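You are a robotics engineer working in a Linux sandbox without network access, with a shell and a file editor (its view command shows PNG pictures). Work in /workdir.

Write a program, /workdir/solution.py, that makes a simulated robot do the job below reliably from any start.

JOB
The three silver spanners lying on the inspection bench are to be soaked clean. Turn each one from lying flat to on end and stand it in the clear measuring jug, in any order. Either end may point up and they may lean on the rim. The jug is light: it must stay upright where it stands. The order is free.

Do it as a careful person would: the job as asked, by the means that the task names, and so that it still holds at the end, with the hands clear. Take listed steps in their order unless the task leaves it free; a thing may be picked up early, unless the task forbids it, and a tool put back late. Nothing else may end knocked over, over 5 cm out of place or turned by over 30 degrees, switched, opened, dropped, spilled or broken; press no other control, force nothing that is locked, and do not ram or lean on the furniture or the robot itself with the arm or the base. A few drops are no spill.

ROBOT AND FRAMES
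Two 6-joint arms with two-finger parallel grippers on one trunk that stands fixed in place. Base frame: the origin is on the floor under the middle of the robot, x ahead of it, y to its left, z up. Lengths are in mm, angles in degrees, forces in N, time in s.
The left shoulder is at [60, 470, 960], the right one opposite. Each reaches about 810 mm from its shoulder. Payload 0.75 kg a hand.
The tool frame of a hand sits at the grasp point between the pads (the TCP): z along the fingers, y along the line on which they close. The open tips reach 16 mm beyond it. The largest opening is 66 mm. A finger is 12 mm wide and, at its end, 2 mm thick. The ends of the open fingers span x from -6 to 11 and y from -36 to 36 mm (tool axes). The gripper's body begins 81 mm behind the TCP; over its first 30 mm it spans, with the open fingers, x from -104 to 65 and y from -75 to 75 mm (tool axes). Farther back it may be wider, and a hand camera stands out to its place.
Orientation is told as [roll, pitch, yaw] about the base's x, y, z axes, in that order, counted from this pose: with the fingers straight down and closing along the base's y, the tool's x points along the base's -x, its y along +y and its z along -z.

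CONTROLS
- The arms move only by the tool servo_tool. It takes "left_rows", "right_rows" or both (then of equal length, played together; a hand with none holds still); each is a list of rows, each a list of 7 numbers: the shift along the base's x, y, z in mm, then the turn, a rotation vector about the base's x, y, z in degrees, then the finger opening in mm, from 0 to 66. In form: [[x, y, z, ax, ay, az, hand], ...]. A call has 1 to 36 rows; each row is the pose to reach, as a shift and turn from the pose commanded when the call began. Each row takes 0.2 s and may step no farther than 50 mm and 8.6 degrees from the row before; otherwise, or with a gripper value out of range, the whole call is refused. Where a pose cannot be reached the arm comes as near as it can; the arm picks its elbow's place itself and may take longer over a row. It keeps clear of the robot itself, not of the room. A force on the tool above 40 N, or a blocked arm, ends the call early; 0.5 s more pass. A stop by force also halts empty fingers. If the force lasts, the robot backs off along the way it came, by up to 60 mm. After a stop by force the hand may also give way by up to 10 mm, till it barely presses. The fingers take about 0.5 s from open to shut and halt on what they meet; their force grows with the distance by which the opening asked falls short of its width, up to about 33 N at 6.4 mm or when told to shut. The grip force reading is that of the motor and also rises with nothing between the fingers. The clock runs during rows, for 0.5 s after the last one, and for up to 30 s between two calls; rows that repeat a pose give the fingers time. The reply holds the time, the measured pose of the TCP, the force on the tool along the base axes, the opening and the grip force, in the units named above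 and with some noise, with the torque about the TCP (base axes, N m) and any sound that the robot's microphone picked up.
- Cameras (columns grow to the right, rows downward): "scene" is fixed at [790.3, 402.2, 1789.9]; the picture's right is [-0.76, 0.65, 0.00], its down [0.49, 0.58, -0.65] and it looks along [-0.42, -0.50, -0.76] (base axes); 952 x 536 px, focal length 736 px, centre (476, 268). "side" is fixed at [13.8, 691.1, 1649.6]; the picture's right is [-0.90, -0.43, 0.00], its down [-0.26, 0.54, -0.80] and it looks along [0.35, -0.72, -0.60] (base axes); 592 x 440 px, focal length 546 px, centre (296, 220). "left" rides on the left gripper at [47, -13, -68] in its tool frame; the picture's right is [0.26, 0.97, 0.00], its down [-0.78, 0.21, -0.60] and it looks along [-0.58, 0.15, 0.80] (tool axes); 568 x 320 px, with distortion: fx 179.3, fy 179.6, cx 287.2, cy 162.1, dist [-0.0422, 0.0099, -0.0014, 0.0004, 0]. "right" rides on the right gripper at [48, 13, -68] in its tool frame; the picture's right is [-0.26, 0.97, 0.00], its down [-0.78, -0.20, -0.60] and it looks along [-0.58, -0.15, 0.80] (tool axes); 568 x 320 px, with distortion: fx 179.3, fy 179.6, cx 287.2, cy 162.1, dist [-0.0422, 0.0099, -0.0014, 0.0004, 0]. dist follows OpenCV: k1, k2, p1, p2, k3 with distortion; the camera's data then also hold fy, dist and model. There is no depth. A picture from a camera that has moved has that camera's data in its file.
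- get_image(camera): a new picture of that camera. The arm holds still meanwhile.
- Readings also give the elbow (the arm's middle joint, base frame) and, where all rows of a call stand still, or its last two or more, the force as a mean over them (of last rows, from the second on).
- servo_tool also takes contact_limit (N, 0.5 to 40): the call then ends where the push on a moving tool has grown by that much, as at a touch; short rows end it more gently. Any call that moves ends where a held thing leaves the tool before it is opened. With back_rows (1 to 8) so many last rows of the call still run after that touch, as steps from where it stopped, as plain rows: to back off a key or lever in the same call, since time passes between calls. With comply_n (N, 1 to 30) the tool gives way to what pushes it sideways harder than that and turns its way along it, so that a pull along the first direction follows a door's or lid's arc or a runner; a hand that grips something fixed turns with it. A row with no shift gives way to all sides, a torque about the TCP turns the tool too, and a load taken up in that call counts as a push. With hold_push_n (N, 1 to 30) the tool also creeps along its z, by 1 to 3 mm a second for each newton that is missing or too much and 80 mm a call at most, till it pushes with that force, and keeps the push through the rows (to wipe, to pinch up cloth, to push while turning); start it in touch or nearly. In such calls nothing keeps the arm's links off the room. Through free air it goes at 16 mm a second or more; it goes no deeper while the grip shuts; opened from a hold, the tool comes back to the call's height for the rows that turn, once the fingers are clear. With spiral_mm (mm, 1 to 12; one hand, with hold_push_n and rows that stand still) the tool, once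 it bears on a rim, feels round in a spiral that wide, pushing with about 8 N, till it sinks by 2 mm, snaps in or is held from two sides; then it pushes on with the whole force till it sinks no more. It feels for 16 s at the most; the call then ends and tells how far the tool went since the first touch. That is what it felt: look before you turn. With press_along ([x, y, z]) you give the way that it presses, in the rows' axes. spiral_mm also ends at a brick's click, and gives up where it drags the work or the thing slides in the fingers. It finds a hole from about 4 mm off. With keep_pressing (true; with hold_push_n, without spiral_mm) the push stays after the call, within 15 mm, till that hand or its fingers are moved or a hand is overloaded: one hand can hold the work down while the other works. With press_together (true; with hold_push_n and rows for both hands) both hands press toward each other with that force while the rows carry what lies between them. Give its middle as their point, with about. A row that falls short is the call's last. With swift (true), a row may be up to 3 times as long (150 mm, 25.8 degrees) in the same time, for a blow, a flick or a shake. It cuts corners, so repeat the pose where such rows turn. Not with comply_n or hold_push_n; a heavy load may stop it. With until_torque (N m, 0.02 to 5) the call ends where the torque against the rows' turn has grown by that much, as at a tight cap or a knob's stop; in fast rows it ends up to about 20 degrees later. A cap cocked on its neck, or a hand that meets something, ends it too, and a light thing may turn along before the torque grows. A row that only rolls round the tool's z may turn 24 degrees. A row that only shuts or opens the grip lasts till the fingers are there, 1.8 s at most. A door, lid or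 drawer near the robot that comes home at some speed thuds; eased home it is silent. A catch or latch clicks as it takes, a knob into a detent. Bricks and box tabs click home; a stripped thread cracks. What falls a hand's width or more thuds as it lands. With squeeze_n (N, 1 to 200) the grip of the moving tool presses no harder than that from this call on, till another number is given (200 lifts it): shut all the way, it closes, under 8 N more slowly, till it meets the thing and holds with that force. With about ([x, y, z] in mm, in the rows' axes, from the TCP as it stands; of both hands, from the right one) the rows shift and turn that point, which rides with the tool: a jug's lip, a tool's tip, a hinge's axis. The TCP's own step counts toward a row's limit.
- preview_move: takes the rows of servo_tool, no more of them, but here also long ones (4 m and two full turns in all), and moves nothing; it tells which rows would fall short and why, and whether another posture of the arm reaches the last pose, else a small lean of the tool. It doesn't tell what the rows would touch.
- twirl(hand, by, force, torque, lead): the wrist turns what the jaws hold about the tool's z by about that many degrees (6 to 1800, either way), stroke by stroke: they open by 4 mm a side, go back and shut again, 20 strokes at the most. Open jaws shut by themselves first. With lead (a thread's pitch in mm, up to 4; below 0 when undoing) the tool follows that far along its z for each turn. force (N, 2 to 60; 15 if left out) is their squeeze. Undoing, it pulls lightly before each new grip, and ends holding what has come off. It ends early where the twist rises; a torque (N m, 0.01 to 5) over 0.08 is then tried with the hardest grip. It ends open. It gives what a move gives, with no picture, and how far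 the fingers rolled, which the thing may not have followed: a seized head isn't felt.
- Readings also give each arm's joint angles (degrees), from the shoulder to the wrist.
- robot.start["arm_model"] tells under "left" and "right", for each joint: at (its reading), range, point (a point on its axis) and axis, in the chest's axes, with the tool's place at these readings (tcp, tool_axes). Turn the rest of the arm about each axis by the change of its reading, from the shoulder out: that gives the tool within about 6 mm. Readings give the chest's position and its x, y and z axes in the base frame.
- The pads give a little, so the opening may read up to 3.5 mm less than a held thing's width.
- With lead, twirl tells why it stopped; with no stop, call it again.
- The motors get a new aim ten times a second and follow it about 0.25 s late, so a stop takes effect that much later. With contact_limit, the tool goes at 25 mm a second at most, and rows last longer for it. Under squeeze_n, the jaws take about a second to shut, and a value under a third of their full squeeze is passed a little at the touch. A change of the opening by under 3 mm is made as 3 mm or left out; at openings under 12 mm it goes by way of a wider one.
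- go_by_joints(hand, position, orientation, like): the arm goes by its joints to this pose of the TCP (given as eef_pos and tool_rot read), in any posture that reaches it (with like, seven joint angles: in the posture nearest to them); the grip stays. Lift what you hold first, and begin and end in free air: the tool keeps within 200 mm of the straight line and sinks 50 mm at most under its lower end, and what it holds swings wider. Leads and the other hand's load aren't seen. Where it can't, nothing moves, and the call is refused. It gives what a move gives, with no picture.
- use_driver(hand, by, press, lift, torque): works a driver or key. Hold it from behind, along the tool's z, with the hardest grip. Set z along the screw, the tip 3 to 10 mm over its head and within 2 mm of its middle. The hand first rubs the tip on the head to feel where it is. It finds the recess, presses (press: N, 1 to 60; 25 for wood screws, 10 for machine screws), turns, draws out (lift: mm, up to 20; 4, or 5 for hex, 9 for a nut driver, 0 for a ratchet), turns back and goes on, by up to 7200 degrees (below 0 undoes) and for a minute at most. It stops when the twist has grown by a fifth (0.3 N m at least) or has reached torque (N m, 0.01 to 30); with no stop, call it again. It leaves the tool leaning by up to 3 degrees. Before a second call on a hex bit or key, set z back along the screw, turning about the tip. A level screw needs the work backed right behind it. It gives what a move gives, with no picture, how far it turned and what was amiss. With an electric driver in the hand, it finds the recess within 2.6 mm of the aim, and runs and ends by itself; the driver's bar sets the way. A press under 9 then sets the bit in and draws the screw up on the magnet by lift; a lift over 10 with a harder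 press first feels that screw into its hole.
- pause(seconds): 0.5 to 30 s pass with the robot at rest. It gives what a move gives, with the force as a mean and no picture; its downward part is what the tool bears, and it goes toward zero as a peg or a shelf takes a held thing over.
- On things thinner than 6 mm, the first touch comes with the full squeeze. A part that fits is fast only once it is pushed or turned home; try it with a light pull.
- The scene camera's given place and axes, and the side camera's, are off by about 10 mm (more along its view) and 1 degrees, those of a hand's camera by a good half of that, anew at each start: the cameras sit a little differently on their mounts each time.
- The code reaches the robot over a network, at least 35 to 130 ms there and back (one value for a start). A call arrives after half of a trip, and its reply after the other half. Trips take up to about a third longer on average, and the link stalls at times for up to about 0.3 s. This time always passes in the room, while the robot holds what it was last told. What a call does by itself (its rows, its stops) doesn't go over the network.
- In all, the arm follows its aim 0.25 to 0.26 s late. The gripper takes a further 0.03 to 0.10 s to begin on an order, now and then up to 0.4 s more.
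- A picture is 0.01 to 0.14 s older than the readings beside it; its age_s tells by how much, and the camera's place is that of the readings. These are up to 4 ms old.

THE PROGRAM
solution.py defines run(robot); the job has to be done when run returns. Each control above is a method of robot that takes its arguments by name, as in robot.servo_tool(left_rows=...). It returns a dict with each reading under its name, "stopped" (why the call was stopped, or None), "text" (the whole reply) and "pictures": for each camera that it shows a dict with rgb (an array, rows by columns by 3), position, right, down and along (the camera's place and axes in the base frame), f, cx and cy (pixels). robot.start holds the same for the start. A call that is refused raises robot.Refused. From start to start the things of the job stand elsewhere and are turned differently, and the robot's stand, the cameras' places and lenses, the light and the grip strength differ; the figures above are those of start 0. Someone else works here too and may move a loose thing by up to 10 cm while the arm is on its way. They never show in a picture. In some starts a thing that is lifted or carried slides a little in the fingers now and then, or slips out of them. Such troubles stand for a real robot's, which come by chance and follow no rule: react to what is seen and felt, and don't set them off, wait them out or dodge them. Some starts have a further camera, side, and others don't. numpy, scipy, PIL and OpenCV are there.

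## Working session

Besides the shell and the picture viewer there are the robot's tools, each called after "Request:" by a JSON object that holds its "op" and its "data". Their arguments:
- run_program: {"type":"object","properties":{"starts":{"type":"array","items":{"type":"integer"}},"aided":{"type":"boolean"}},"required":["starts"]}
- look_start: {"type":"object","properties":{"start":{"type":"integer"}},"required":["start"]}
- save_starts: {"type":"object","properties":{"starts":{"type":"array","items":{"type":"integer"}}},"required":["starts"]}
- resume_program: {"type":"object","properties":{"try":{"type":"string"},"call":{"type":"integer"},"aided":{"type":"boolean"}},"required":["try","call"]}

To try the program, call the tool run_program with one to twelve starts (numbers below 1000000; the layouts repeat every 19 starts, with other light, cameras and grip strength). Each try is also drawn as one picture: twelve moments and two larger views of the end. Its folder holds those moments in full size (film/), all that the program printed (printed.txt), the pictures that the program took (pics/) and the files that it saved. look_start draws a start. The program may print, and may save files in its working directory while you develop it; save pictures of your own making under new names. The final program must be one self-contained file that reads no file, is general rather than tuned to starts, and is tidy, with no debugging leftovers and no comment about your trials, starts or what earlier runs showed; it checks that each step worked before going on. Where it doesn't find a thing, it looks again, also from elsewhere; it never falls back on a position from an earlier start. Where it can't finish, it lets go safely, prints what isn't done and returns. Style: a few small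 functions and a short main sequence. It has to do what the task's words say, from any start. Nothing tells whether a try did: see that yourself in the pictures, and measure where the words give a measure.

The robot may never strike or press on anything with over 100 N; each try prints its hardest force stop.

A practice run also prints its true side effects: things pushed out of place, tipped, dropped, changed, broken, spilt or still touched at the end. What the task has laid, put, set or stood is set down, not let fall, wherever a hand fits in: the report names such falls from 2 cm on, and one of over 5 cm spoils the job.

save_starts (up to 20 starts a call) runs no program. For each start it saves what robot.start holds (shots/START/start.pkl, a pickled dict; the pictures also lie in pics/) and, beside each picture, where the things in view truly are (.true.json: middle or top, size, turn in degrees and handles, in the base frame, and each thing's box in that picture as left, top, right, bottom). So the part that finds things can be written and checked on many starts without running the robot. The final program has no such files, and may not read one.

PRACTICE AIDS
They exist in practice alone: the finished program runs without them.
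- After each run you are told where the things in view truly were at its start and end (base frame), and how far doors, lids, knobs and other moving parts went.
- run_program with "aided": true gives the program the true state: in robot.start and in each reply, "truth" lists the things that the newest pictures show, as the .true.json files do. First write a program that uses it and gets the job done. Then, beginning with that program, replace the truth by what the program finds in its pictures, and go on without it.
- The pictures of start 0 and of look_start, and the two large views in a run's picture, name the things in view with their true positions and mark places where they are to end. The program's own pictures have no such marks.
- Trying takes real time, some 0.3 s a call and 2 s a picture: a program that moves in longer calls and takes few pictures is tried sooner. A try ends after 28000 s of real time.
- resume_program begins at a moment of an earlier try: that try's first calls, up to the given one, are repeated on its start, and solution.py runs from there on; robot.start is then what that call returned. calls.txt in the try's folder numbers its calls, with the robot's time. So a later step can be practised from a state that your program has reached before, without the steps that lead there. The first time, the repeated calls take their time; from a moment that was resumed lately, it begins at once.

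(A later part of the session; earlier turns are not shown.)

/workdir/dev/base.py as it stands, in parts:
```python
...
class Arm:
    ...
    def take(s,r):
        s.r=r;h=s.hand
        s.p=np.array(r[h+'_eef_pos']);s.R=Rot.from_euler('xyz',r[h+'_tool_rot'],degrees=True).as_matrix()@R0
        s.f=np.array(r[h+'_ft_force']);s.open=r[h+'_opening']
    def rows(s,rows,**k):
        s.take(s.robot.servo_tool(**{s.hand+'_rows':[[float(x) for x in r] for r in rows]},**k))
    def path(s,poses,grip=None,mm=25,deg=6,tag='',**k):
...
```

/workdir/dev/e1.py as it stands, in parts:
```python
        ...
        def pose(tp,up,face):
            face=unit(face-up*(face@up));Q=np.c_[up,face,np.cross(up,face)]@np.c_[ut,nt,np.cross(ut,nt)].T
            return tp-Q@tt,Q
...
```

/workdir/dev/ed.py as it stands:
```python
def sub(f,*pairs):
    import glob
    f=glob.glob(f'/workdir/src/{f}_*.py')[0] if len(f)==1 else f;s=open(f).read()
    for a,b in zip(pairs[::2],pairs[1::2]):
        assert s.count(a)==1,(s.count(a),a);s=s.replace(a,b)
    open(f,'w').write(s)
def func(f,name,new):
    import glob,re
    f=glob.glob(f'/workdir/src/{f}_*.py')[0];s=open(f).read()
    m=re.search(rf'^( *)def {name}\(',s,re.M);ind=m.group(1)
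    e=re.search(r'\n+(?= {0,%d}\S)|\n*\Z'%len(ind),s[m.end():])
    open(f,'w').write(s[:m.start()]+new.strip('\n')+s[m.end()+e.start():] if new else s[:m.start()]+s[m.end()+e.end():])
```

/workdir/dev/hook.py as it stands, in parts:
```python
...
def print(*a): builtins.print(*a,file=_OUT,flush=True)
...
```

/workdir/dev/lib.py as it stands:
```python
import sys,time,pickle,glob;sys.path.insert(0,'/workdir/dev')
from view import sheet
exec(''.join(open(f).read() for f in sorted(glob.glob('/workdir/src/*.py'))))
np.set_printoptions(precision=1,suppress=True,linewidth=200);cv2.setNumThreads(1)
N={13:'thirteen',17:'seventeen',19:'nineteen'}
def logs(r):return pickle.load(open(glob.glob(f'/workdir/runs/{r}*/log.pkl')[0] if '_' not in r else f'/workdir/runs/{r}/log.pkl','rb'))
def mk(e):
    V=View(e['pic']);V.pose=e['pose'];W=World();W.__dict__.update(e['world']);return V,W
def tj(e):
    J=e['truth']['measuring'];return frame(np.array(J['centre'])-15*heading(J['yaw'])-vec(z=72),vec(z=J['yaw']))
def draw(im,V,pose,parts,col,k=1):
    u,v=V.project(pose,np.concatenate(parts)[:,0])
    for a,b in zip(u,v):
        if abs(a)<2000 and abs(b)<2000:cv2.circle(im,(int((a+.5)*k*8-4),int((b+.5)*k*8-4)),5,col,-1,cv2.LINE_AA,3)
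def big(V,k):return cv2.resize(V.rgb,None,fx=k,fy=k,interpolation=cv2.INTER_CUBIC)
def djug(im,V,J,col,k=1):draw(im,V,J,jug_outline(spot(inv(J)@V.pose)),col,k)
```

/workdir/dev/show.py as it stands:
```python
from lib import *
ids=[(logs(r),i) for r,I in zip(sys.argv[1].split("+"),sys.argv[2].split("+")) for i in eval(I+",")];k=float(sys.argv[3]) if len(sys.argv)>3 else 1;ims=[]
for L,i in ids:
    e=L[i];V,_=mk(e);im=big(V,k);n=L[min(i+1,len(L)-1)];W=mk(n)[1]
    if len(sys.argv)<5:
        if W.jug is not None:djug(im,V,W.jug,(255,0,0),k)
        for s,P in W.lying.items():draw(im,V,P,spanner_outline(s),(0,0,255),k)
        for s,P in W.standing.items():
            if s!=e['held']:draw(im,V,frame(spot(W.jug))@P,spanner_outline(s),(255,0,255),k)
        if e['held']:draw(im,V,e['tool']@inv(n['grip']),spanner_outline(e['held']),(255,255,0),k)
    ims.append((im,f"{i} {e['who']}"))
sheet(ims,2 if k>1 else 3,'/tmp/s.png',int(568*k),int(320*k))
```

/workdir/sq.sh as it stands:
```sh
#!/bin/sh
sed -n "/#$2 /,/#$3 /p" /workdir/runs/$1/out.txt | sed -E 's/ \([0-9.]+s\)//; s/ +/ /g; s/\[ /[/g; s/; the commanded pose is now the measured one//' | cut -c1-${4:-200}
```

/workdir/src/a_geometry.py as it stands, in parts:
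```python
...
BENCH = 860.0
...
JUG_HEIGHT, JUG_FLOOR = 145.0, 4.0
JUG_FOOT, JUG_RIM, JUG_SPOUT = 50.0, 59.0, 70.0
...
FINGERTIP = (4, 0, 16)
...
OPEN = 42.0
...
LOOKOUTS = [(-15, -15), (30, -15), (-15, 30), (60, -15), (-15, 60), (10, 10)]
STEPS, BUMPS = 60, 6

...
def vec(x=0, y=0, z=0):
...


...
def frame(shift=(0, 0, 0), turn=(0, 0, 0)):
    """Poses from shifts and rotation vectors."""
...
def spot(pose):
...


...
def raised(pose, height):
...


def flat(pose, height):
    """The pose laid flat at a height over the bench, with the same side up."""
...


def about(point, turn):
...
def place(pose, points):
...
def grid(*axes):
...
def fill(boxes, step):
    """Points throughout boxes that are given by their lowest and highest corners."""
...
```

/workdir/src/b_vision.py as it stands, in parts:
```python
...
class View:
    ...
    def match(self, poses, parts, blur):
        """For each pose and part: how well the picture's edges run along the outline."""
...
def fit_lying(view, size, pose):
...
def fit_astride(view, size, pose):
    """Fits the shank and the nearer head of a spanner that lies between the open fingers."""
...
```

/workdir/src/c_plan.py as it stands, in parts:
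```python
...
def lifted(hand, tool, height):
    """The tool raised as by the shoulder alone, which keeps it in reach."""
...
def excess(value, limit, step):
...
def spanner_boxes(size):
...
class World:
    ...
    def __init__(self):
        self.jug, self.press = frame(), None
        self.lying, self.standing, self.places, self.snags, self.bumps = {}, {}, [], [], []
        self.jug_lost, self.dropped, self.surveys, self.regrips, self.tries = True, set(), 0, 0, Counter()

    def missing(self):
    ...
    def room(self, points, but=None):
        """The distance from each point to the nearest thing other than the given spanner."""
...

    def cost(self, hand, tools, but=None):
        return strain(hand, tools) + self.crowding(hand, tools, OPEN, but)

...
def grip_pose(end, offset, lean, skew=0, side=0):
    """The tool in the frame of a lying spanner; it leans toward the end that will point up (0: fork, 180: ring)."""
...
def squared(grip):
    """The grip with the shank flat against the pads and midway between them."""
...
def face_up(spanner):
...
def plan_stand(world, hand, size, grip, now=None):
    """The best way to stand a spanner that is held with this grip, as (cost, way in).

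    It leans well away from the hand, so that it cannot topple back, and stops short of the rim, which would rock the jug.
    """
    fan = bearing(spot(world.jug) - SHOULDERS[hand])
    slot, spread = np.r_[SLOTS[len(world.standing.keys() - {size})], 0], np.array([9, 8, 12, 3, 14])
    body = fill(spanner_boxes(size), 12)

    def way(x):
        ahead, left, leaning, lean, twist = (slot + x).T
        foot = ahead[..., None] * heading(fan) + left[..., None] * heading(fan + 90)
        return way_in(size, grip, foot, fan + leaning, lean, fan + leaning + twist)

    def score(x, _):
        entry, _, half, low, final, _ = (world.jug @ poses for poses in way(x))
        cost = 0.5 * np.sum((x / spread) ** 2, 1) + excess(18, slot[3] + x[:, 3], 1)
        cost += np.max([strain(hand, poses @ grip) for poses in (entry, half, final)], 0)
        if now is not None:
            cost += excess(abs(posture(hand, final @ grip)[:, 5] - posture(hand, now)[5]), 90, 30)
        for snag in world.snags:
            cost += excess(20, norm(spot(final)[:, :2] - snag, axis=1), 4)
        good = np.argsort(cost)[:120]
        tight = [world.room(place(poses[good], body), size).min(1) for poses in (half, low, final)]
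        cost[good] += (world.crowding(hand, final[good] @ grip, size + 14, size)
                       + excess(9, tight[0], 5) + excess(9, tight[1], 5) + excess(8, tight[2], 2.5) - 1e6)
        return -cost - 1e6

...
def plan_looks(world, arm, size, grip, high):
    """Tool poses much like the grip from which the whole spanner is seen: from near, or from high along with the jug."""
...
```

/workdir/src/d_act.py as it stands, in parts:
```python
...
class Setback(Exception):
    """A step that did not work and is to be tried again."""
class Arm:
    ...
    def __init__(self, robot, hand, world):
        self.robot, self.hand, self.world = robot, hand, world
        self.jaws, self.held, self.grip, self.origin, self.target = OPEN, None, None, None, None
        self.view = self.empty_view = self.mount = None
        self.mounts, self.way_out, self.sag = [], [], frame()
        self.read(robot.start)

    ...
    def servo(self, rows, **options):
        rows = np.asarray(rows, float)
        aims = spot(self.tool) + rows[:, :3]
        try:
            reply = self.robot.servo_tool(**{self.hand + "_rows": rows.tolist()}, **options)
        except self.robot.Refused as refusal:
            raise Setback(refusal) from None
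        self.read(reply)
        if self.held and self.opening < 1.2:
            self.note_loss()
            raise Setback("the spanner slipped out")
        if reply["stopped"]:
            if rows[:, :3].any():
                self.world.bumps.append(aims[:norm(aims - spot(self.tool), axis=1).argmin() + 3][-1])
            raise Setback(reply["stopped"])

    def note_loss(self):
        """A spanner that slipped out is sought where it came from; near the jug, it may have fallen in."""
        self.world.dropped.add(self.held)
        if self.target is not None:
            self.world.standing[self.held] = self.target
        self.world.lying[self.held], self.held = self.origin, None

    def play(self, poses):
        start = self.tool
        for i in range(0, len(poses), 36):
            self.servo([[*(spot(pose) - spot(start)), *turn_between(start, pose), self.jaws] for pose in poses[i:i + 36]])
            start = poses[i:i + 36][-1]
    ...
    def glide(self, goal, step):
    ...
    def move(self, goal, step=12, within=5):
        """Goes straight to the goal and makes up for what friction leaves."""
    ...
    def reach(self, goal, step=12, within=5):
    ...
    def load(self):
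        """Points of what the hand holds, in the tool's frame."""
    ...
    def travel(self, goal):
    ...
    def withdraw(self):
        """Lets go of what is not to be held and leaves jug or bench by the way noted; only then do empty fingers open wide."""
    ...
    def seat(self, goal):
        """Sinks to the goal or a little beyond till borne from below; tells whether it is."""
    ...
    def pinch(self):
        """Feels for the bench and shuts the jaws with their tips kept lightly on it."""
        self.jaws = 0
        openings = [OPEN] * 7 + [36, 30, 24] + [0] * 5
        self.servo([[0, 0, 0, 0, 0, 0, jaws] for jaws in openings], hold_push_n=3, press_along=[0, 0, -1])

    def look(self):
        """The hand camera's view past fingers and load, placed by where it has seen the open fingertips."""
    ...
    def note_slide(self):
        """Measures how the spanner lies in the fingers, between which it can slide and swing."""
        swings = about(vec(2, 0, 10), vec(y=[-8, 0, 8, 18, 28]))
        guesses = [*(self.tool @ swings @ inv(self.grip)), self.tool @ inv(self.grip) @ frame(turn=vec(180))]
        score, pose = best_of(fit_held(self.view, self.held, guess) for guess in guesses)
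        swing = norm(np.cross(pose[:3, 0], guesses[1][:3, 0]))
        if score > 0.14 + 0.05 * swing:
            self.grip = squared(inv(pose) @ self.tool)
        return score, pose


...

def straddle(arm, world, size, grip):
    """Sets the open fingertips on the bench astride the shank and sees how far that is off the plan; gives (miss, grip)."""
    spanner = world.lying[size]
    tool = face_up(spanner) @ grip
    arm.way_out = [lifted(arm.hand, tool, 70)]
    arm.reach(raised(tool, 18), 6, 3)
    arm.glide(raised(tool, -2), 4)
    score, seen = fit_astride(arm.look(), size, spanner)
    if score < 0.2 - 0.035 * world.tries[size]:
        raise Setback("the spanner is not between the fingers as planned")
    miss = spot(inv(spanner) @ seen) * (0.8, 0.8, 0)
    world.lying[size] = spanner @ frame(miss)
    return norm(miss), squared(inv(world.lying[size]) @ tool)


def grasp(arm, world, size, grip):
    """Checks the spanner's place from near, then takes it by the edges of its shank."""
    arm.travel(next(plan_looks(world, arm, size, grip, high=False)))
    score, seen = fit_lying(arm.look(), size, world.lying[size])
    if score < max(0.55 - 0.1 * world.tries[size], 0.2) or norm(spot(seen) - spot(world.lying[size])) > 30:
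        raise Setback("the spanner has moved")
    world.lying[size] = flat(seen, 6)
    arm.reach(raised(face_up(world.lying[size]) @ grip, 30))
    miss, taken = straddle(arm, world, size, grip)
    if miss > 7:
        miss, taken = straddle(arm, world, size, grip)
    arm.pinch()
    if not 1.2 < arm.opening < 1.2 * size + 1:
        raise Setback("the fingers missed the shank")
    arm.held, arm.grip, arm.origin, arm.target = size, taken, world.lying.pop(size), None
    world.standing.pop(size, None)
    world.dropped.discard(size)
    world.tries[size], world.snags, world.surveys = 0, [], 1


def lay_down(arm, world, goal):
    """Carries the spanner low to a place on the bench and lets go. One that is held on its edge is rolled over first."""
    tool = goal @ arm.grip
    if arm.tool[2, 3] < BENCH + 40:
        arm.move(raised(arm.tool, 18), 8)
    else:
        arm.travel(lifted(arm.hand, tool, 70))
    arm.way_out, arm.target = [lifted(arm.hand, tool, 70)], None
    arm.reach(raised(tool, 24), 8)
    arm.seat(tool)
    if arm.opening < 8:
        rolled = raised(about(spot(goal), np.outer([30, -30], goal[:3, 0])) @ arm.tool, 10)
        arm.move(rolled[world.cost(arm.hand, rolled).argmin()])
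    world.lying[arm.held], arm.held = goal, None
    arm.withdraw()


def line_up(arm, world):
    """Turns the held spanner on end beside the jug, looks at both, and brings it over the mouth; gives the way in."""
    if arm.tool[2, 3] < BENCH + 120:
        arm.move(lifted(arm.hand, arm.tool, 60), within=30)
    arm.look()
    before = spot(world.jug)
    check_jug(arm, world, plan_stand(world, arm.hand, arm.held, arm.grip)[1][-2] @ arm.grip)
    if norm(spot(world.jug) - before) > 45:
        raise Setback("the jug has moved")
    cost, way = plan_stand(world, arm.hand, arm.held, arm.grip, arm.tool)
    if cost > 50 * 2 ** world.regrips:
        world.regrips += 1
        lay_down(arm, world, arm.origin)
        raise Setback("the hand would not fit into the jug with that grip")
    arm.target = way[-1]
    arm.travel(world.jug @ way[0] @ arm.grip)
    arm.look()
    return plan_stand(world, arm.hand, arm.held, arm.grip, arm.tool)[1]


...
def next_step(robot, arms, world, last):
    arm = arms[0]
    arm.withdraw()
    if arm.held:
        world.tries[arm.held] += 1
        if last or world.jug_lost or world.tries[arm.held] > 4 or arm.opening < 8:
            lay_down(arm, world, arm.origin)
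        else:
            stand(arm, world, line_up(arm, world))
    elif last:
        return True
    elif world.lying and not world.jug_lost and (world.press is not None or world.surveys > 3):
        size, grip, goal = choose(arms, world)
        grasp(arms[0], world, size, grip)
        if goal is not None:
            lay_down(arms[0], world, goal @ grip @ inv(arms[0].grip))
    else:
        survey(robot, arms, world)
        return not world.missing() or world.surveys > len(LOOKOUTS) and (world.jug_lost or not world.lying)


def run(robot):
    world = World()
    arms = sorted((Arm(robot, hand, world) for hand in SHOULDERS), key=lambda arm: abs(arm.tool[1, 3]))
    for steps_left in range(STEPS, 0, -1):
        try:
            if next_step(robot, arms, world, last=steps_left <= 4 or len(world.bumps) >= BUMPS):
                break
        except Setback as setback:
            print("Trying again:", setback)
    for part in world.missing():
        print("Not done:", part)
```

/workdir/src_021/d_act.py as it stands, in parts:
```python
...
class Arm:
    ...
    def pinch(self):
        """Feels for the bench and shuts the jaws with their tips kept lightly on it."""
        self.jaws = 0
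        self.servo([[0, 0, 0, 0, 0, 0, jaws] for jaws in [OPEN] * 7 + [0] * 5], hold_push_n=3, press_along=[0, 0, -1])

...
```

```bash
cd /workdir; for s in 7 12 5; do echo == $s; grep -E "pinch|grasp/straddle . n|fit_astride|note_grip|^seat|plan_pick" runs/025_start$s/out.txt | sed -E 's/ +/ /g; s/d\[[^]]*\] //; s/ \([0-9.]+s\)//' | uniq | grep -v "note_grip: v2[0-9].*lean[56]" | cut -c1-100; done
```

```text
== 7
plan_pick: left 13 tip[-46. 0. -6.] lean28 az180 side0
 #14 30s grasp/straddle l n6 p[267 210 876] F[ 4 5 19] o42.5 
fit_astride: 0.29 [ 7. -2.8 -0.5]
 #16 35s grasp/pinch l n15 p[265 209 876] F[-1 0 5] o13.3 
note_grip: v6 0.21 tip[-58.7 -0.5 -0.9] lean42 az179 side0 true [-4.2 8.2 2.6]
note_grip: v7 0.25 tip[-59.7 -0.3 -0.4] lean43 az179 side0 true [2. 1.2 2.3]
note_grip: v8 0.23 tip[-59.9 -0.5 -0.3] lean42 az180 side0 true [-1.1 0.3 0.9]
note_grip: v9 0.23 tip[-59.6 -1. -0.3] lean41 az179 side0 true [-1.8 -0.2 -0.2]
seat: True high -2 true 3.0 jugz 0 inside score 0.12 [-1.7 4.1 2. ]
plan_pick: left 17 tip[-46. 0. -6.] lean20 az180 side0
 #50 101s grasp/straddle l n6 p[330 190 876] F[ 3 1 15] o42.2 
fit_astride: 0.24 [16.9 -3.7 -2.6]
 #55 107s grasp/straddle l n6 p[330 174 892] F[2 0 6] o42.2 
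fit_astride: 0.22 [ 4.9 -1. 0.8]
 #57 111s grasp/pinch l n15 p[329 173 883] F[ 0 0 10] o0.0 
plan_pick: left 17 tip[-46. 0. -6.] lean28 az180 side0
plan_pick: left 17 tip[-46. 0. -6.] lean20 az180 side0
 #68 135s grasp/straddle l n5 p[332 192 876] F[ 4 0 13] o42.2 
fit_astride: 0.20 [11.8 -5.9 -2.2]
 #72 140s grasp/straddle l n5 p[330 178 889] F[ 5 -2 4] o42.2 
fit_astride: 0.22 [12.1 -0.1 -3. ]
 #74 145s grasp/pinch l n15 p[330 178 881] F[-4 4 5] o16.3 [seven [333 150 865] y-90 t1 z-2]
note_grip: v19 0.19 tip[-42.8 1. -12.4] lean57 az179 side0 true [-18.4 4.3 -23.7]
plan_pick: left 19 tip[-46. 0. -6.] lean12 az180 side0
 #131 250s grasp/straddle l n5 p[390 208 876] F[ 2 -1 11] o42.2 
fit_astride: 0.19 [ 4.8 -4.4 0.5]
 #133 254s grasp/pinch l n15 p[389 207 876] F[ 2 0 12] o18.0 [ninet [391 149 865] y-90 t1 z-2]
note_grip: v33 0.28 tip[-59.3 0.6 -5.7] lean15 az180 side0 true [-1.7 4.3 3. ]
note_grip: v34 0.33 tip[-60. -0.2 -5.1] lean23 az180 side-0 true [2. 1.2 3.2]
note_grip: v35 0.28 tip[-64. 0.3 -3. ] lean19 az180 side0 true [ 2. -0.9 -0.3]
note_grip: v36 0.30 tip[-65.2 0.2 -1.4] lean10 az180 side-0 true [ 1.6 -1.4 -1.5]
seat: True high -4 true 4.0 jugz -1 inside score 0.00 [0. 0. 0.]
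plan_pick: left 17 tip[-46. 0. -6.] lean28 az180 side0
== 12
plan_pick: right 13 tip[28.6 0. -6. ] lean28 az0 side0
plan_pick: right 13 tip[28.6 0. -6. ] lean36 az0 side0
 #13 26s grasp/straddle r n6 p[318 -90 878] F[ 0 -1 13] o42.5 
fit_astride: 0.24 [-8.7 -0.2 -4.4]
 #15 30s grasp/pinch r n15 p[315 -89 878] F[-2 -2 9] o14.2 [thirt [319 -49 864] y-91 t1 z-2]
note_grip: v5 0.18 tip[37. -1.3 0.2] lean35 az1 side0 true [2.8 3.2 2. ]
note_grip: v6 0.22 tip[38.7 -1. 0.5] lean35 az0 side1 true [3.9 2.8 1.2]
note_grip: v7 0.23 tip[39. -1.4 1.1] lean34 az1 side-1 true [5.7 1. 1.6]
note_grip: v8 0.23 tip[38.3 -1.6 1.1] lean33 az0 side0 true [4.8 1.1 2.1]
seat: True high -5 true 3.0 jugz -4 inside score 0.07 [ 7.5 -0.2 3.7]
plan_pick: right 17 tip[21.4 0. -6. ] lean36 az0 side0
 #52 99s grasp/straddle r n5 p[376 -88 878] F[ 2 0 12] o42.5 
fit_astride: 0.24 [-13.1 2.1 -6.4]
 #57 105s grasp/straddle r n5 p[381 -72 888] F[2 1 6] o42.0 
fit_astride: 0.18 [-4. 1.4 -1.4]
 #59 109s grasp/pinch r n15 p[380 -71 878] F[0 0 7] o17.8 [seven [383 -50 865] y-89 t1 z-2]
note_grip: v14 0.19 tip[18.5 -1. -2.8] lean34 az-1 side-0 true [ 3.2 3.1 -1.4]
note_grip: v15 0.24 tip[20.9 -1.6 1.6] lean38 az-1 side0 true [6. 2.7 2.1]
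note_grip: v16 0.20 tip[18.4 -1.2 1.7] lean38 az-1 side-0 true [3.3 1.3 3. ]
note_grip: v17 0.21 tip[18. -0.7 0.4] lean34 az-1 side0 true [3.6 1.9 1.1]
seat: True high 14 true 20.0 jugz -4 inside score 0.04 [-2.7 2.8 -3.3]
plan_pick: right 19 tip[17.8 0. -6. ] lean44 az-6 side-6 drag to [401.1 -58.3 866. ]
plan_pick: right 19 tip[17.8 0. -6. ] lean44 az-24 side0 drag to [402.4 -56.5 866. ]
 #97 179s grasp/straddle r n6 p[430 -79 878] F[ 0 -1 9] o41.8 
fit_astride: 0.23 [-7.4 5.1 -1.7]
 #102 184s grasp/straddle r n4 p[436 -69 890] F[2 2 4] o41.8 
fit_astride: 0.20 [-0.4 1.1 1. ]
 #104 189s grasp/pinch r n15 p[436 -67 878] F[ 0 -1 8] o19.9 [ninet [450 -48 865] y-114 t1 z-2]
plan_pick: right 19 tip[17.8 0. -6. ] lean36 az0 side0
 #125 225s grasp/straddle r n6 p[394 -94 878] F[ 1 0 10] o42.0 
fit_astride: 0.23 [-10.2 -3.2 -6.5]
 #130 230s grasp/straddle r n5 p[398 -82 889] F[1 2 5] o42.0 
fit_astride: 0.26 [ 6.6 -0.7 -4.5]
 #132 234s grasp/pinch r n15 p[398 -80 878] F[-1 1 5] o19.7 
note_grip: v27 0.19 tip[14.3 -1.3 -2.5] lean40 az-2 side0 true [3.2 2.4 2. ]
note_grip: v28 0.26 tip[12.8 -0.9 -0.5] lean38 az0 side-1 true [2. 2.8 1.6]
note_grip: v29 0.23 tip[13.3 -1. 0.5] lean38 az-1 side0 true [2.6 2.6 2.1]
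note_grip: v30 0.23 tip[11.9 -0.8 -0.4] lean38 az1 side-0 true [2.6 2.2 1.1]
seat: True high 21 true 26.0 jugz -4 inside score 0.05 [ 2.8 1.6 -1.2]
note_grip: v31 0.18 tip[13.8 -1. -2.3] lean41 az-1 side-1 true [ 4.5 3. -0.1]
note_grip: v32 0.28 tip[12.5 -0.7 -0. ] lean39 az-0 side1 true [4.2 2.9 0.6]
note_grip: v33 0.17 tip[19.1 -1.1 1. ] lean39 az-1 side1 true [11.7 1.3 2.7]
note_grip: v34 0.19 tip[13.5 -1.8 1.6] lean38 az-1 side-0 true [5. 1.5 3.7]
seat: True high 9 true 23.0 jugz -5 inside score 0.11 [-0.1 3.1 -5.3]
== 5
plan_pick: right 13 tip[28.6 0. -6. ] lean36 az0 side0
 #12 21s grasp/straddle r n6 p[ 309 -125 880] F[-3 0 10] o41.9 
fit_astride: 0.17 [-2.3 0.4 -5.1]
 #14 26s grasp/pinch r n15 p[ 306 -122 879] F[-4 0 8] o13.3 
note_grip: v5 0.13 tip[ 22.8 -1.2 -13.1] lean44 az-3 side0 true [18.5 18.2 -5.3]
note_grip: v6 0.15 tip[40.7 1.3 -0.7] lean61 az0 side-0 true [14.4 3.5 -2.5]
note_grip: v7 0.14 tip[19.6 -1. 0. ] lean41 az-1 side0 true [26.9 -5.3 -4.5]
note_grip: v8 0.13 tip[14.7 -1.1 1.5] lean40 az2 side-1 true [21.8 -7.5 -2.8]
seat: True high -17 true 4.0 jugz 1 inside score 0.04 [-3. -4. 1.8]
plan_pick: right 17 tip[21.4 0. -6. ] lean28 az0 side0
 #52 96s grasp/straddle r n6 p[ 350 -179 879] F[-3 -2 21] o42.3 
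fit_astride: 0.27 [-9.7 -2.5 -4.4]
 #57 101s grasp/straddle r n4 p[ 357 -166 891] F[3 3 5] o42.3 
fit_astride: 0.22 [-8.6 -2.6 -1.3]
 #59 106s grasp/pinch r n15 p[ 358 -164 881] F[0 0 6] o17.6 [seven [ 377 -163 865] y-135 t1 z-2]
note_grip: v14 0.15 tip[53.3 2.3 22.2] lean49 az1 side1 true [19.3 11.6 -5.4]
note_grip: v15 0.15 tip[25.1 -0.9 -3.8] lean45 az-2 side0 true [ 4.8 -4.7 -10.5]
note_grip: v16 0.15 tip[33. -0.1 4.1] lean41 az0 side0 true [ 1.3 -14.9 -11.7]
note_grip: v17 0.14 tip[19.5 0.5 3.6] lean45 az1 side0 true [ 4.6 -14.9 -11. ]
seat: True high 0 true 0.0 jugz 4 inside score 0.10 [5.7 4.2 4.7]
plan_pick: right 19 tip[17.8 0. -6. ] lean44 az-18 side-6 drag to [ 337.3 -121. 866. ]
plan_pick: right 19 tip[-46. 0. -6.] lean20 az180 side0
 #96 176s grasp/straddle r n6 p[ 451 -173 877] F[12 11 13] o41.5 
fit_astride: 0.21 [17.1 -4.8 -1.1]
 #101 181s grasp/straddle r n3 p[ 438 -183 879] F[22 18 -1] o41.5 
fit_astride: 0.17 [14.8 -0.8 -2. ]
 #103 186s grasp/pinch r n15 p[ 444 -188 877] F[12 6 7] o18.8 [ninet [ 420 -209 865] y-136 t1 z-2]
note_grip: v23 0.15 tip[-43.6 2.4 -9.6] lean44 az178 side-0 true [-27.7 -0.2 -0.7]
note_grip: v24 0.15 tip[-49.8 1. -6.5] lean42 az180 side-0 true [-24.4 5.6 -3.6]
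note_grip: v25 0.13 tip[-65.6 3. -9.7] lean44 az178 side0 true [-25.4 15.9 -1.8]
note_grip: v26 0.15 tip[-48. 0.9 -6.1] lean42 az178 side1 true [-25.4 17.2 -3.3]
seat: True high -8 true 15.0 jugz 1 inside score 0.00 [0. 0. 0.]
```

```bash
cd /workdir/dev; grep mount ../runs/025_start5/out.txt | cut -c1-120; python3 show.py 025_start5 4,5,7,15,22,24 1
```

```text
look: view 0 right q[502.  12.  30.  -0. 116.  12.] mount 0.52 [ 39.   20.2 -64.1] (0.5s)
look: view 1 left q[494.  -0.  29.   0. 116.  -0.] mount 0.28 [ 45.2  -8.  -64.7] (0.4s)
look: view 2 right q[528.  54.  44.  -2.  98.  11.] mount 0.40 [ 38.5  19.2 -62.8] (0.3s)
look: view 3 right q[326.  70.  65. -29.  50.  41.] mount 0.27 [ 42.5  24.4 -58.2] (0.3s)
look: view 4 right q[316.  56.  76. -28.  10.  34.] mount 0.16 [ 38.1  17.7 -51.5] (0.4s)
look: view 5 right q[306.  57.  58. -33.  11.  39.] mount 0.16 [ 38.1  17.7 -51.5] (0.3s)
```

View /tmp/s.png

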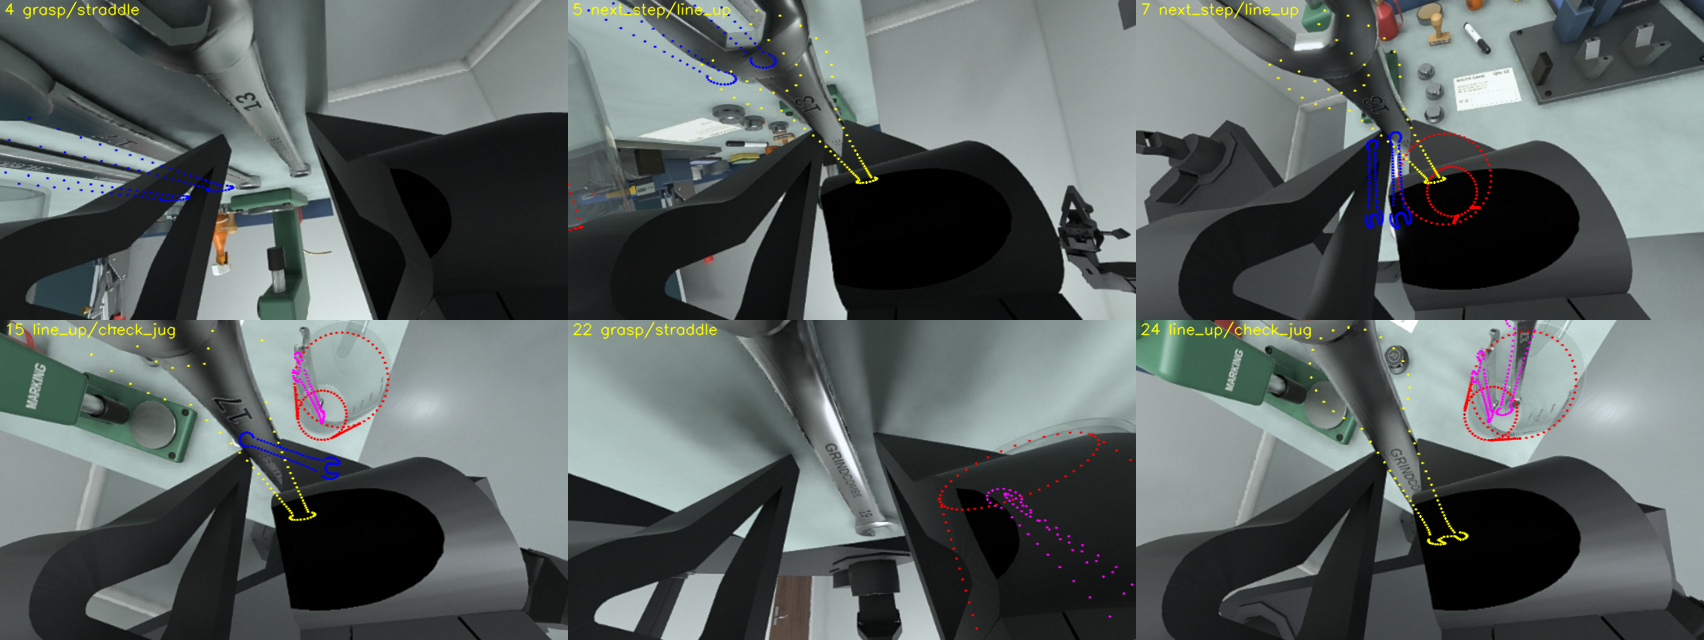

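```bash
cd /workdir; python3 - <<'E'
import re,glob,numpy as np
np.set_printoptions(precision=1,suppress=True,linewidth=200)
A=[]
for f in sorted(glob.glob('runs/02[0-5]*/out.txt')):
    for l in open(f):
        m=re.match(r'note_grip: v(\d+) ([\d.]+) tip\[(.*?)\] lean(-?\d+) .* true \[(.*)\]',l)
        if m:A.append((f[5:-8],int(m[1]),float(m[2]),*map(float,m[3].split()),int(m[4]),*map(float,m[5].split())))
B=np.array([a[2:] for a in A])
for lo,hi in((0,.145),(.145,.155),(.155,.165),(.165,.175),(.175,.185),(.185,.2),(.2,.25),(.25,1)):
    k=(B[:,0]>lo)&(B[:,0]<=hi)&(B[:,4]<50);print(lo,k.sum(),np.percentile(np.hypot(B[k,5],B[k,7]),[25,50,75,90,100]),np.percentile(B[k,3],[0,5,50,95,100]))
for a in A:
    if a[2]<.175:print(a[0][1:].replace('_start','s'),a[1],a[2],a[3],a[6],a[7],end=' | ')
E
grep -h "look: view [01] .*mount" runs/02[0-5]*/out.txt | sed -E 's/.*(left|right).*mount/\1/; s/\(.*//' | sort -u | awk '{printf "%s | ",$0}' | sed -E 's/ +/ /g; s/(eft|ight)//g'
```

```text
0 33 [ 8.1 17.3 28.4 51.2 54. ] [-13.1  -9.4  -3.7   3.1   5.1]
0.145 16 [ 8.  11.7 14.8 25.1 27.7] [-9.6 -7.6 -4.   8.6 22.2]
0.155 15 [ 5.1  7.8 13.  44.1 51.4] [-6.3 -6.  -3.2  2.5  3.3]
0.165 15 [ 4.8  5.2 12.3 19.5 30.5] [-8.4 -8.  -3.4  0.   1. ]
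0.175 20 [ 4.7  7.1 11.3 20.9 38.9] [-8.9 -8.6 -1.4  6.6  9.4]
0.185 37 [ 4.   6.   9.1 10.9 14.6] [-8.1 -7.1  0.3  5.3  7.2]
0.2 116 [ 3.3  4.8  7.1 10.1 40.5] [-9.3 -6.1 -0.4  4.1  7.7]
0.25 186 [ 3.1  4.2  6.3  8.3 15.4] [-8.9 -5.6 -1.2  3.7  7. ]
20s1 4 0.14 33.1 36 0.9 | 20s1 5 0.15 28.4 39 2.3 | 20s1 6 0.12 27.4 39 3.0 | 20s1 7 0.13 30.1 29 2.9 | 20s1 12 0.14 30.0 30 -6.4 | 20s1 13 0.15 28.7 30 -6.1 | 20s1 14 0.14 27.8 27 -5.2 | 20s1 24 0.17 -43.1 29 -3.1 | 20s10 4 0.05 -64.2 10 4.7 | 20s10 5 0.09 -58.9 18 9.2 | 20s10 6 0.11 -57.0 20 6.1 | 20s10 7 0.07 -63.3 3 8.3 | 20s10 8 0.12 -58.2 28 8.5 | 20s10 9 0.17 -59.3 28 3.4 | 20s10 10 0.17 -61.0 28 -0.5 | 20s10 11 0.14 -59.5 30 -2.9 | 20s10 17 0.12 -52.9 32 7.3 | 20s10 19 0.13 -53.4 32 9.6 | 20s10 20 0.15 -53.2 30 9.2 | 20s10 26 0.17 -48.7 26 -2.1 | 20s16 13 0.17 -51.0 24 9.5 | 20s16 22 0.16 -34.2 22 -7.2 | 20s16 23 0.16 -34.1 15 -7.6 | 20s2 8 0.13 27.2 37 2.8 | 20s2 9 0.14 31.1 35 1.9 | 20s2 10 0.13 29.6 35 4.6 | 20s2 11 0.15 30.1 35 3.1 | 20s2 17 0.17 23.5 25 -11.3 | 20s2 23 0.16 -35.9 22 6.6 | 20s2 24 0.15 -43.7 22 7.5 | 20s2 25 0.13 -36.7 27 5.2 | 20s3 7 0.17 27.7 32 8.4 | 20s3 8 0.16 21.6 32 14.2 | 20s3 14 0.14 21.3 31 -4.9 | 20s3 15 0.14 19.6 28 -1.5 | 20s3 21 0.15 -47.8 21 8.8 | 20s3 22 0.17 -44.0 25 5.5 | 20s6 11 0.16 25.5 37 -1.2 | 20s6 12 0.17 24.8 34 -2.0 | 20s6 13 0.17 26.3 35 -3.9 | 20s6 14 0.15 25.4 36 -1.9 | 20s6 15 0.17 25.9 31 -2.9 | 20s6 28 0.15 -40.9 22 3.1 | 22s0 32 0.15 11.4 43 5.4 | 22s0 34 0.13 21.1 45 15.5 | 22s0 35 0.17 33.5 36 23.8 | 22s5 10 0.16 17.9 36 7.2 | 22s5 17 0.16 19.5 43 -2.4 | 22s5 19 0.15 26.4 36 -9.8 | 22s7 5 0.17 -33.5 36 -30.4 | 22s9 4 0.16 34.1 45 51.3 | 22s9 5 0.14 27.5 41 51.2 | 22s9 6 0.13 21.3 43 52.5 | 22s9 7 0.11 29.6 41 50.2 | 22s9 8 0.13 30.8 42 53.9 | 22s9 9 0.14 21.5 41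 50.6 | 22s9 10 0.13 25.7 45 51.6 | 22s9 11 0.13 25.1 42 50.2 | 22s9 12 0.14 30.4 41 50.8 | 22s9 13 0.16 28.2 43 44.3 | 22s9 14 0.16 23.6 39 43.1 | 23s12 8 0.17 30.2 42 -3.8 | 24s15 26 0.16 25.2 37 3.9 | 24s17 17 0.16 26.1 35 9.0 | 24s9 15 0.16 23.7 36 -2.6 | 24s9 36 0.16 33.1 26 5.2 | 24s9 37 0.16 27.6 12 1.6 | 25s12 33 0.17 19.1 39 11.7 | 25s5 5 0.13 22.8 44 18.5 | 25s5 6 0.15 40.7 61 14.4 | 25s5 7 0.14 19.6 41 26.9 | 25s5 8 0.13 14.7 40 21.8 | 25s5 14 0.15 53.3 49 19.3 | 25s5 15 0.15 25.1 45 4.8 | 25s5 16 0.15 33.0 41 1.3 | 25s5 17 0.14 19.5 45 4.6 | 25s5 23 0.15 -43.6 44 -27.7 | 25s5 24 0.15 -49.8 42 -24.4 | 25s5 25 0.13 -65.6 44 -25.4 | 25s5 26 0.15 -48.0 42 -25.4 | l 0.20 [ 38.3 -8.1 -62.8] | l 0.21 [ 44.9 -13.2 -61.8] | l 0.28 [ 44.9 -8.4 -64.6] | l 0.28 [ 45.2 -8. -64.7] | l 0.37 [ 41.6 -8.4 -61.8] | l 0.38 [ 45. -4.9 -75.3] | l 0.41 [ 46.3 -10.5 -78.8] | l 0.41 [ 47.3 -9.3 -70.7] | l 0.41 [ 47.5 -9.1 -71.1] | l 0.44 [ 45.1 -7.7 -63.9] | l 0.44 [ 45.8 -14.7 -76.8] | l 0.44 [ 53.8 -6.7 -64.4] | l 0.45 [ 42.1 -13.5 -67.5] | l 0.45 [ 42.7 -6.6 -66.4] | l 0.45 [ 42.9 -6.7 -66.3] | l 0.46 [ 56.6 -4.5 -66.6] | l 0.46 [ 56.8 -5.2 -66.2] | l 0.47 [ 39. -1.7 -58.1] | l 0.48 [ 35.5 -16.3 -68. ] | l 0.48 [ 44.5 -11.1 -66.7] | l 0.48 [ 44.7 -10.9 -66.6] | l 0.48 [ 45.4 -12.7 -70.2] | l 0.48 [ 45.5 -12.6 -70.2] | l 0.48 [ 56.4 -10.6 -71. ] | l 0.48 [ 56.6 -10.6 -70.8] | l 0.49 [ 53.5 -10. -75.9] | l 0.49 [ 53.6 -9.8 -75.8] | l 0.50 [ 54.1 -7.3 -64.8] | l 0.50 [ 54.2 -7.1 -64.8] | l 0.50 [ 54.2 -7.2 -64.5] | r 0.37 [ 41.8 12.4 -68.9] | r 0.45 [ 44.8 15.5 -70.6] | r 0.46 [ 48.3 18. -59.2] | r 0.46 [ 50.6 16.8 -77.3] | r 0.46 [ 50.8 17. -77.2] | r 0.46 [ 51.9 8.2 -65.6] | r 0.47 [ 45.5 12.4 -64.2] | r 0.47 [ 47.5 12. -74.2] | r 0.47 [ 47.6 12.3 -74.2] | r 0.48 [ 45.8 6.1 -63.5]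 | r 0.48 [ 45.9 5.7 -63.6] | r 0.48 [ 51.9 11. -72.6] | r 0.48 [ 52.3 11.2 -73.2] | r 0.49 [ 41.9 11.3 -67.3] | r 0.50 [ 40.3 10.5 -63.4] | r 0.51 [ 37.9 5.2 -67.3] | r 0.51 [ 39.1 20. -64.5] | r 0.51 [ 48.2 13.2 -69.2] | r 0.51 [ 48.2 13.3 -69.2] | r 0.52 [ 39. 20.2 -64.1] | r 0.52 [ 41.3 11.5 -67.6] | r 0.52 [ 41.3 11.6 -67.5] | r 0.52 [ 41.4 11.5 -67.7] | r 0.52 [ 42.6 10.5 -61.8] | r 0.52 [ 42.8 10.4 -61.8] | r 0.52 [ 42.8 10.5 -62. ] | r 0.52 [ 43.9 4.6 -64.4] | r 0.52 [ 48.7 16.6 -73.5] | r 0.53 [ 37.7 10.3 -56.2] | r 0.54 [ 44. 8.4 -71.4] | 
```

```bash
cd /workdir/dev; export OMP_NUM_THREADS=1 OPENBLAS_NUM_THREADS=1; cat > /tmp/e.py <<'E'
import sys;sys.path.insert(0,'/workdir/dev')
from ed import *
sub('a','STEPS, BUMPS = 60, 6','STEPS, KNOCKS = 60, 5')
sub('c','''        self.jug_lost, self.dropped, self.surveys, self.regrips, self.tries = True, set(), 0, 0, Counter()
''','''        self.jug_lost, self.dropped, self.tries = True, set(), Counter()
        self.surveys = self.regrips = self.knocks = 0
''',
'''    def cost(self, hand, tools, but=None):
''','''    def gap(self, size, poses):
        """How near the spanner comes to anything else at each pose."""
        return self.room(place(poses, fill(spanner_boxes(size), 12)), size).min(-1)

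    def cost(self, hand, tools, but=None):
''',
'''    body = fill(spanner_boxes(size), 12)

    def way''','''
    def way''',
'[world.room(place(poses[good], body), size).min(1) for poses in (half, low, final)]','[world.gap(size, poses[good]) for poses in (half, low, final)]')
func('c','plan_pick','''
def plan_drags(world, hand, size):
    """Yields (cost, grip, goal) for shifting a spanner to where another has lain. Fingers set askew turn it as they shut."""
    spanner = face_up(world.lying[size])
    kinds = grid([0, 180], [0, 18, 45], [0, 20, 32, 44], [0, -12, 12, -24, 24], [0, -6, 6])
    grips = grip_pose(*kinds.T)
    turns = about(spot(grips @ frame(FINGERTIP)), vec(z=kinds[:, 3]))
    costs = (world.cost(hand, spanner @ grips, size) + np.sum((kinds[:, 1:] / (30, 50, 15, 5)) ** 2, 1)
             + excess(min(world.gap(size, spanner), 18), world.gap(size, spanner @ turns), 1.5))
    best = costs.argmin()
    for former, share in product(world.places, (0, 0.3)):
        goal = frame(share * (spot(spanner) - spot(former))) @ former
        cost = costs[best] + world.cost(hand, goal @ grips[best, None], size) + excess(12, world.gap(size, goal @ turns[best]), 1)
        yield cost + 2 + norm(spot(goal) - spot(spanner)) / 60, grips[best], goal @ turns[best]


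def plan_pick(world, hands):
    """The next move, as (hand, size, grip, goal). With a goal, the spanner is first to be laid there, where it is easier to take.

    The shortest goes first if it can, as the fingers reach deepest into the jug for it.
    """
    options = []
    sizes = sorted(world.lying, key=lambda size: (world.tries[size] // 4, size))
    for (place_in_line, hand), (rank, size) in product(enumerate(hands), enumerate(sizes)):
        spanner, near = face_up(world.lying[size]), 52 - 1.8 * size
        end, offset, lean = np.r_[grid([0], [near], range(-4, 38, 8)), grid([180], [near + 3, 38, 46], range(-4, 38, 8))].T
        grips = grip_pose(end, offset, lean)
        liking = 3 * place_in_line + 20 * rank + ((lean - 8) / 20) ** 4 + (offset - near) * (1 + 4 * world.regrips) / 15
        options += [(cost, hand, size, grip, grip, None) for cost, grip in zip(liking + world.cost(hand, spanner @ grips, size), grips)]
        for drag_cost, drag, goal in plan_drags(world, hand, size):
            costs = liking + drag_cost + world.cost(hand, goal @ grips, size)
            options += [(cost, hand, size, grip, drag, goal) for cost, grip in zip(costs, grips)]
    best, choice, stand_costs = np.inf, None, {}
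    for cost, hand, size, grip, first_grip, goal in sorted(options, key=lambda option: option[0]):
        key = hand, size, grip.tobytes()
        if key not in stand_costs and cost + 1 < best and len(stand_costs) < 24:
            stand_costs[key] = plan_stand(world, hand, size, grip)[0]
            if cost + stand_costs[key] < best:
                best, choice = cost + stand_costs[key], (hand, size, first_grip, goal)
    return choice
''')
func('d','straddle','''
def straddle(arm, world, size, grip):
    """Sets the open fingertips on the bench astride the shank and sees how far they are off the plan, along and across it."""
    spanner = face_up(world.lying[size])
    tool = spanner @ grip
    arm.reach(raised(tool, 34))
    arm.way_out = [lifted(arm.hand, tool, 70)]
    arm.reach(raised(tool, 18), 6, 3)
    arm.glide(raised(tool, -2), 4)
    if arm.tool[2, 3] > tool[2, 3] + 5:
        arm.glide(tool, 4)
    score, seen = fit_astride(arm.look(), size, world.lying[size])
    if score < 0.19 - 0.03 * world.tries[size]:
        raise Setback("the spanner is not between the fingers as planned")
    world.lying[size] = frame((spot(seen) - spot(spanner)) * (0.7, 0.7, 0)) @ world.lying[size]
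    return spot((inv(face_up(world.lying[size])) @ arm.tool - grip) @ frame(FINGERTIP))[:2]
''')
func('d','grasp','''
def grasp(arm, world, size, grip):
    """Checks the spanner's place from near, then takes it by the edges of its shank."""
    arm.travel(next(plan_looks(world, arm, size, grip, high=False)))
    score, seen = fit_lying(arm.look(), size, world.lying[size])
    if score < max(0.55 - 0.1 * world.tries[size], 0.2) or norm(spot(seen) - spot(world.lying[size])) > 30:
        raise Setback("the spanner has moved")
    world.lying[size] = flat(seen, 6)
    along, across = straddle(arm, world, size, grip)
    if abs(across) > 9 or not -7 < along * np.sign(grip[0, 0]) < 11:
        along, across = straddle(arm, world, size, grip)
    arm.pinch()
    if not 1.2 < arm.opening < 1.2 * size + 1:
        raise Setback("the fingers missed the shank")
    tool = face_up(world.lying[size]) @ frame(vec(along)) @ grip
    arm.grip = arm.first_grip = squared(inv(world.lying.pop(size)) @ tool)
    arm.held, arm.origin, arm.target = size, flat(tool @ inv(arm.grip), 6), None
    world.standing.pop(size, None)
    world.dropped.discard(size)
    world.tries[size], world.snags, world.surveys = 0, [], 1
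''')
func('d','lay_down','''
def lay_down(arm, world, goal):
    """Carries the spanner low to a place on the bench and lets go. One that is held on its edge is rolled over first."""
    goal = face_up(goal) @ inv(face_up(arm.origin)) @ arm.origin
    tool = goal @ arm.first_grip
    if arm.tool[2, 3] < BENCH + 40:
        arm.move(raised(arm.tool, 18), 8)
    else:
        arm.travel(lifted(arm.hand, tool, 70 + max(BENCH - place(tool, arm.load())[:, 2].min(), 0)))
    arm.way_out, arm.target = [lifted(arm.hand, tool, 70)], None
    arm.reach(raised(tool, 24), 8)
    arm.seat(tool)
    if arm.opening < 8:
        rolled = raised(about(spot(goal), np.outer([30, -30], goal[:3, 0])) @ arm.tool, 10)
        arm.move(rolled[world.cost(arm.hand, rolled).argmin()])
    world.lying[arm.held], arm.held = goal, None
    arm.withdraw()
''')
func('d','note_loss','''
    def note_loss(self):
        """A spanner that slipped out is sought where it came from, unless it was well down in the jug."""
        if self.target is not None:
            self.world.standing[self.held] = self.target
        lowest = min(place(self.tool, self.load()), key=lambda point: point[2]) - spot(self.world.jug)
        if self.target is None or norm(lowest[:2]) > JUG_FOOT or lowest[2] > JUG_HEIGHT / 3:
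            self.world.dropped.add(self.held)
            self.world.lying[self.held] = self.origin
        self.held = None
''')
sub('d','''            if rows[:, :3].any():
                self.world.bumps.append(aims[:norm(aims - spot(self.tool), axis=1).argmin() + 3][-1])
''','''            self.world.bumps.append(aims[:norm(aims - spot(self.tool), axis=1).argmin() + 3][-1])
            self.world.knocks += rows[:, :3].any()
''',
'''        openings = [OPEN] * 7 + [36, 30, 24] + [0] * 5
        self.servo([[0, 0, 0, 0, 0, 0, jaws] for jaws in openings], hold_push_n=3, press_along=[0, 0, -1])''',
'''        self.servo([[0, 0, 0, 0, 0, 0, jaws] for jaws in [OPEN] * 7 + [0] * 5], hold_push_n=3, press_along=[0, 0, -1])''',
'''        self.jaws, self.held, self.grip, self.origin, self.target = OPEN, None, None, None, None
        self.view = self.empty_view = self.mount = None
        self.mounts, self.way_out, self.sag = [], [], frame()''','''        self.held = self.grip = self.first_grip = self.origin = self.target = None
        self.view = self.empty_view = self.mount = None
        self.jaws, self.mounts, self.way_out, self.sag = OPEN, [], [], frame()''',
'if score > 0.14 + 0.05 * swing','if score > 0.165 + 0.05 * swing',
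'''    if cost > 50 * 2 ** world.regrips:
        world.regrips += 1
        lay_down(arm, world, arm.origin)
        raise Setback("the hand would not fit into the jug with that grip")''','''    end_on = abs(arm.grip[0, 2]) > 0.77
    if cost + 150 * end_on > 50 * 2 ** world.regrips:
        world.regrips += 1
        lay_down(arm, world, arm.origin)
        raise Setback("the spanner sits badly in the fingers")''',
'lay_down(arms[0], world, goal @ grip @ inv(arms[0].grip))','lay_down(arms[0], world, goal)',
'len(world.bumps) >= BUMPS','world.knocks >= KNOCKS')
E
python3 /tmp/e.py; cat t_pp.py
```

```text
from lib import *
def g(G):return f"tip{place(G,np.array([FINGERTIP]))[0][0]:.0f} lean{np.degrees(np.arcsin(G[2,0]*np.sign(G[2,2]))):.0f}"
for r in sys.argv[1:]:
    L=logs(r);e=L[3];_,W=mk(e);hands=[e['hand'],({'left','right'}-{e['hand']}).pop()];print(r,spot(W.jug),spot(W.press),round(bearing(W.press[:3,0])))
    for k in range(7):
        if not W.lying:break
        t=time.time();h,n,G,goal=plan_pick(W,hands);hands.sort(key=lambda x:x!=h);c=W.cost(h,face_up(W.lying[n])@G[None],n)[0]
        if goal is not None:print('  ',h,n,g(G),f'{c:.0f} drag',spot(goal));W.lying[n]=goal;continue
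        s,way=plan_stand(W,h,n,G);print('  ',h,n,g(G),f'pick {c:.0f} stand {s:.0f}',posture(h,W.jug@way[-2]@G).round(),f'{time.time()-t:.1f}s');W.lying.pop(n);W.standing[n]=way[-1]
```

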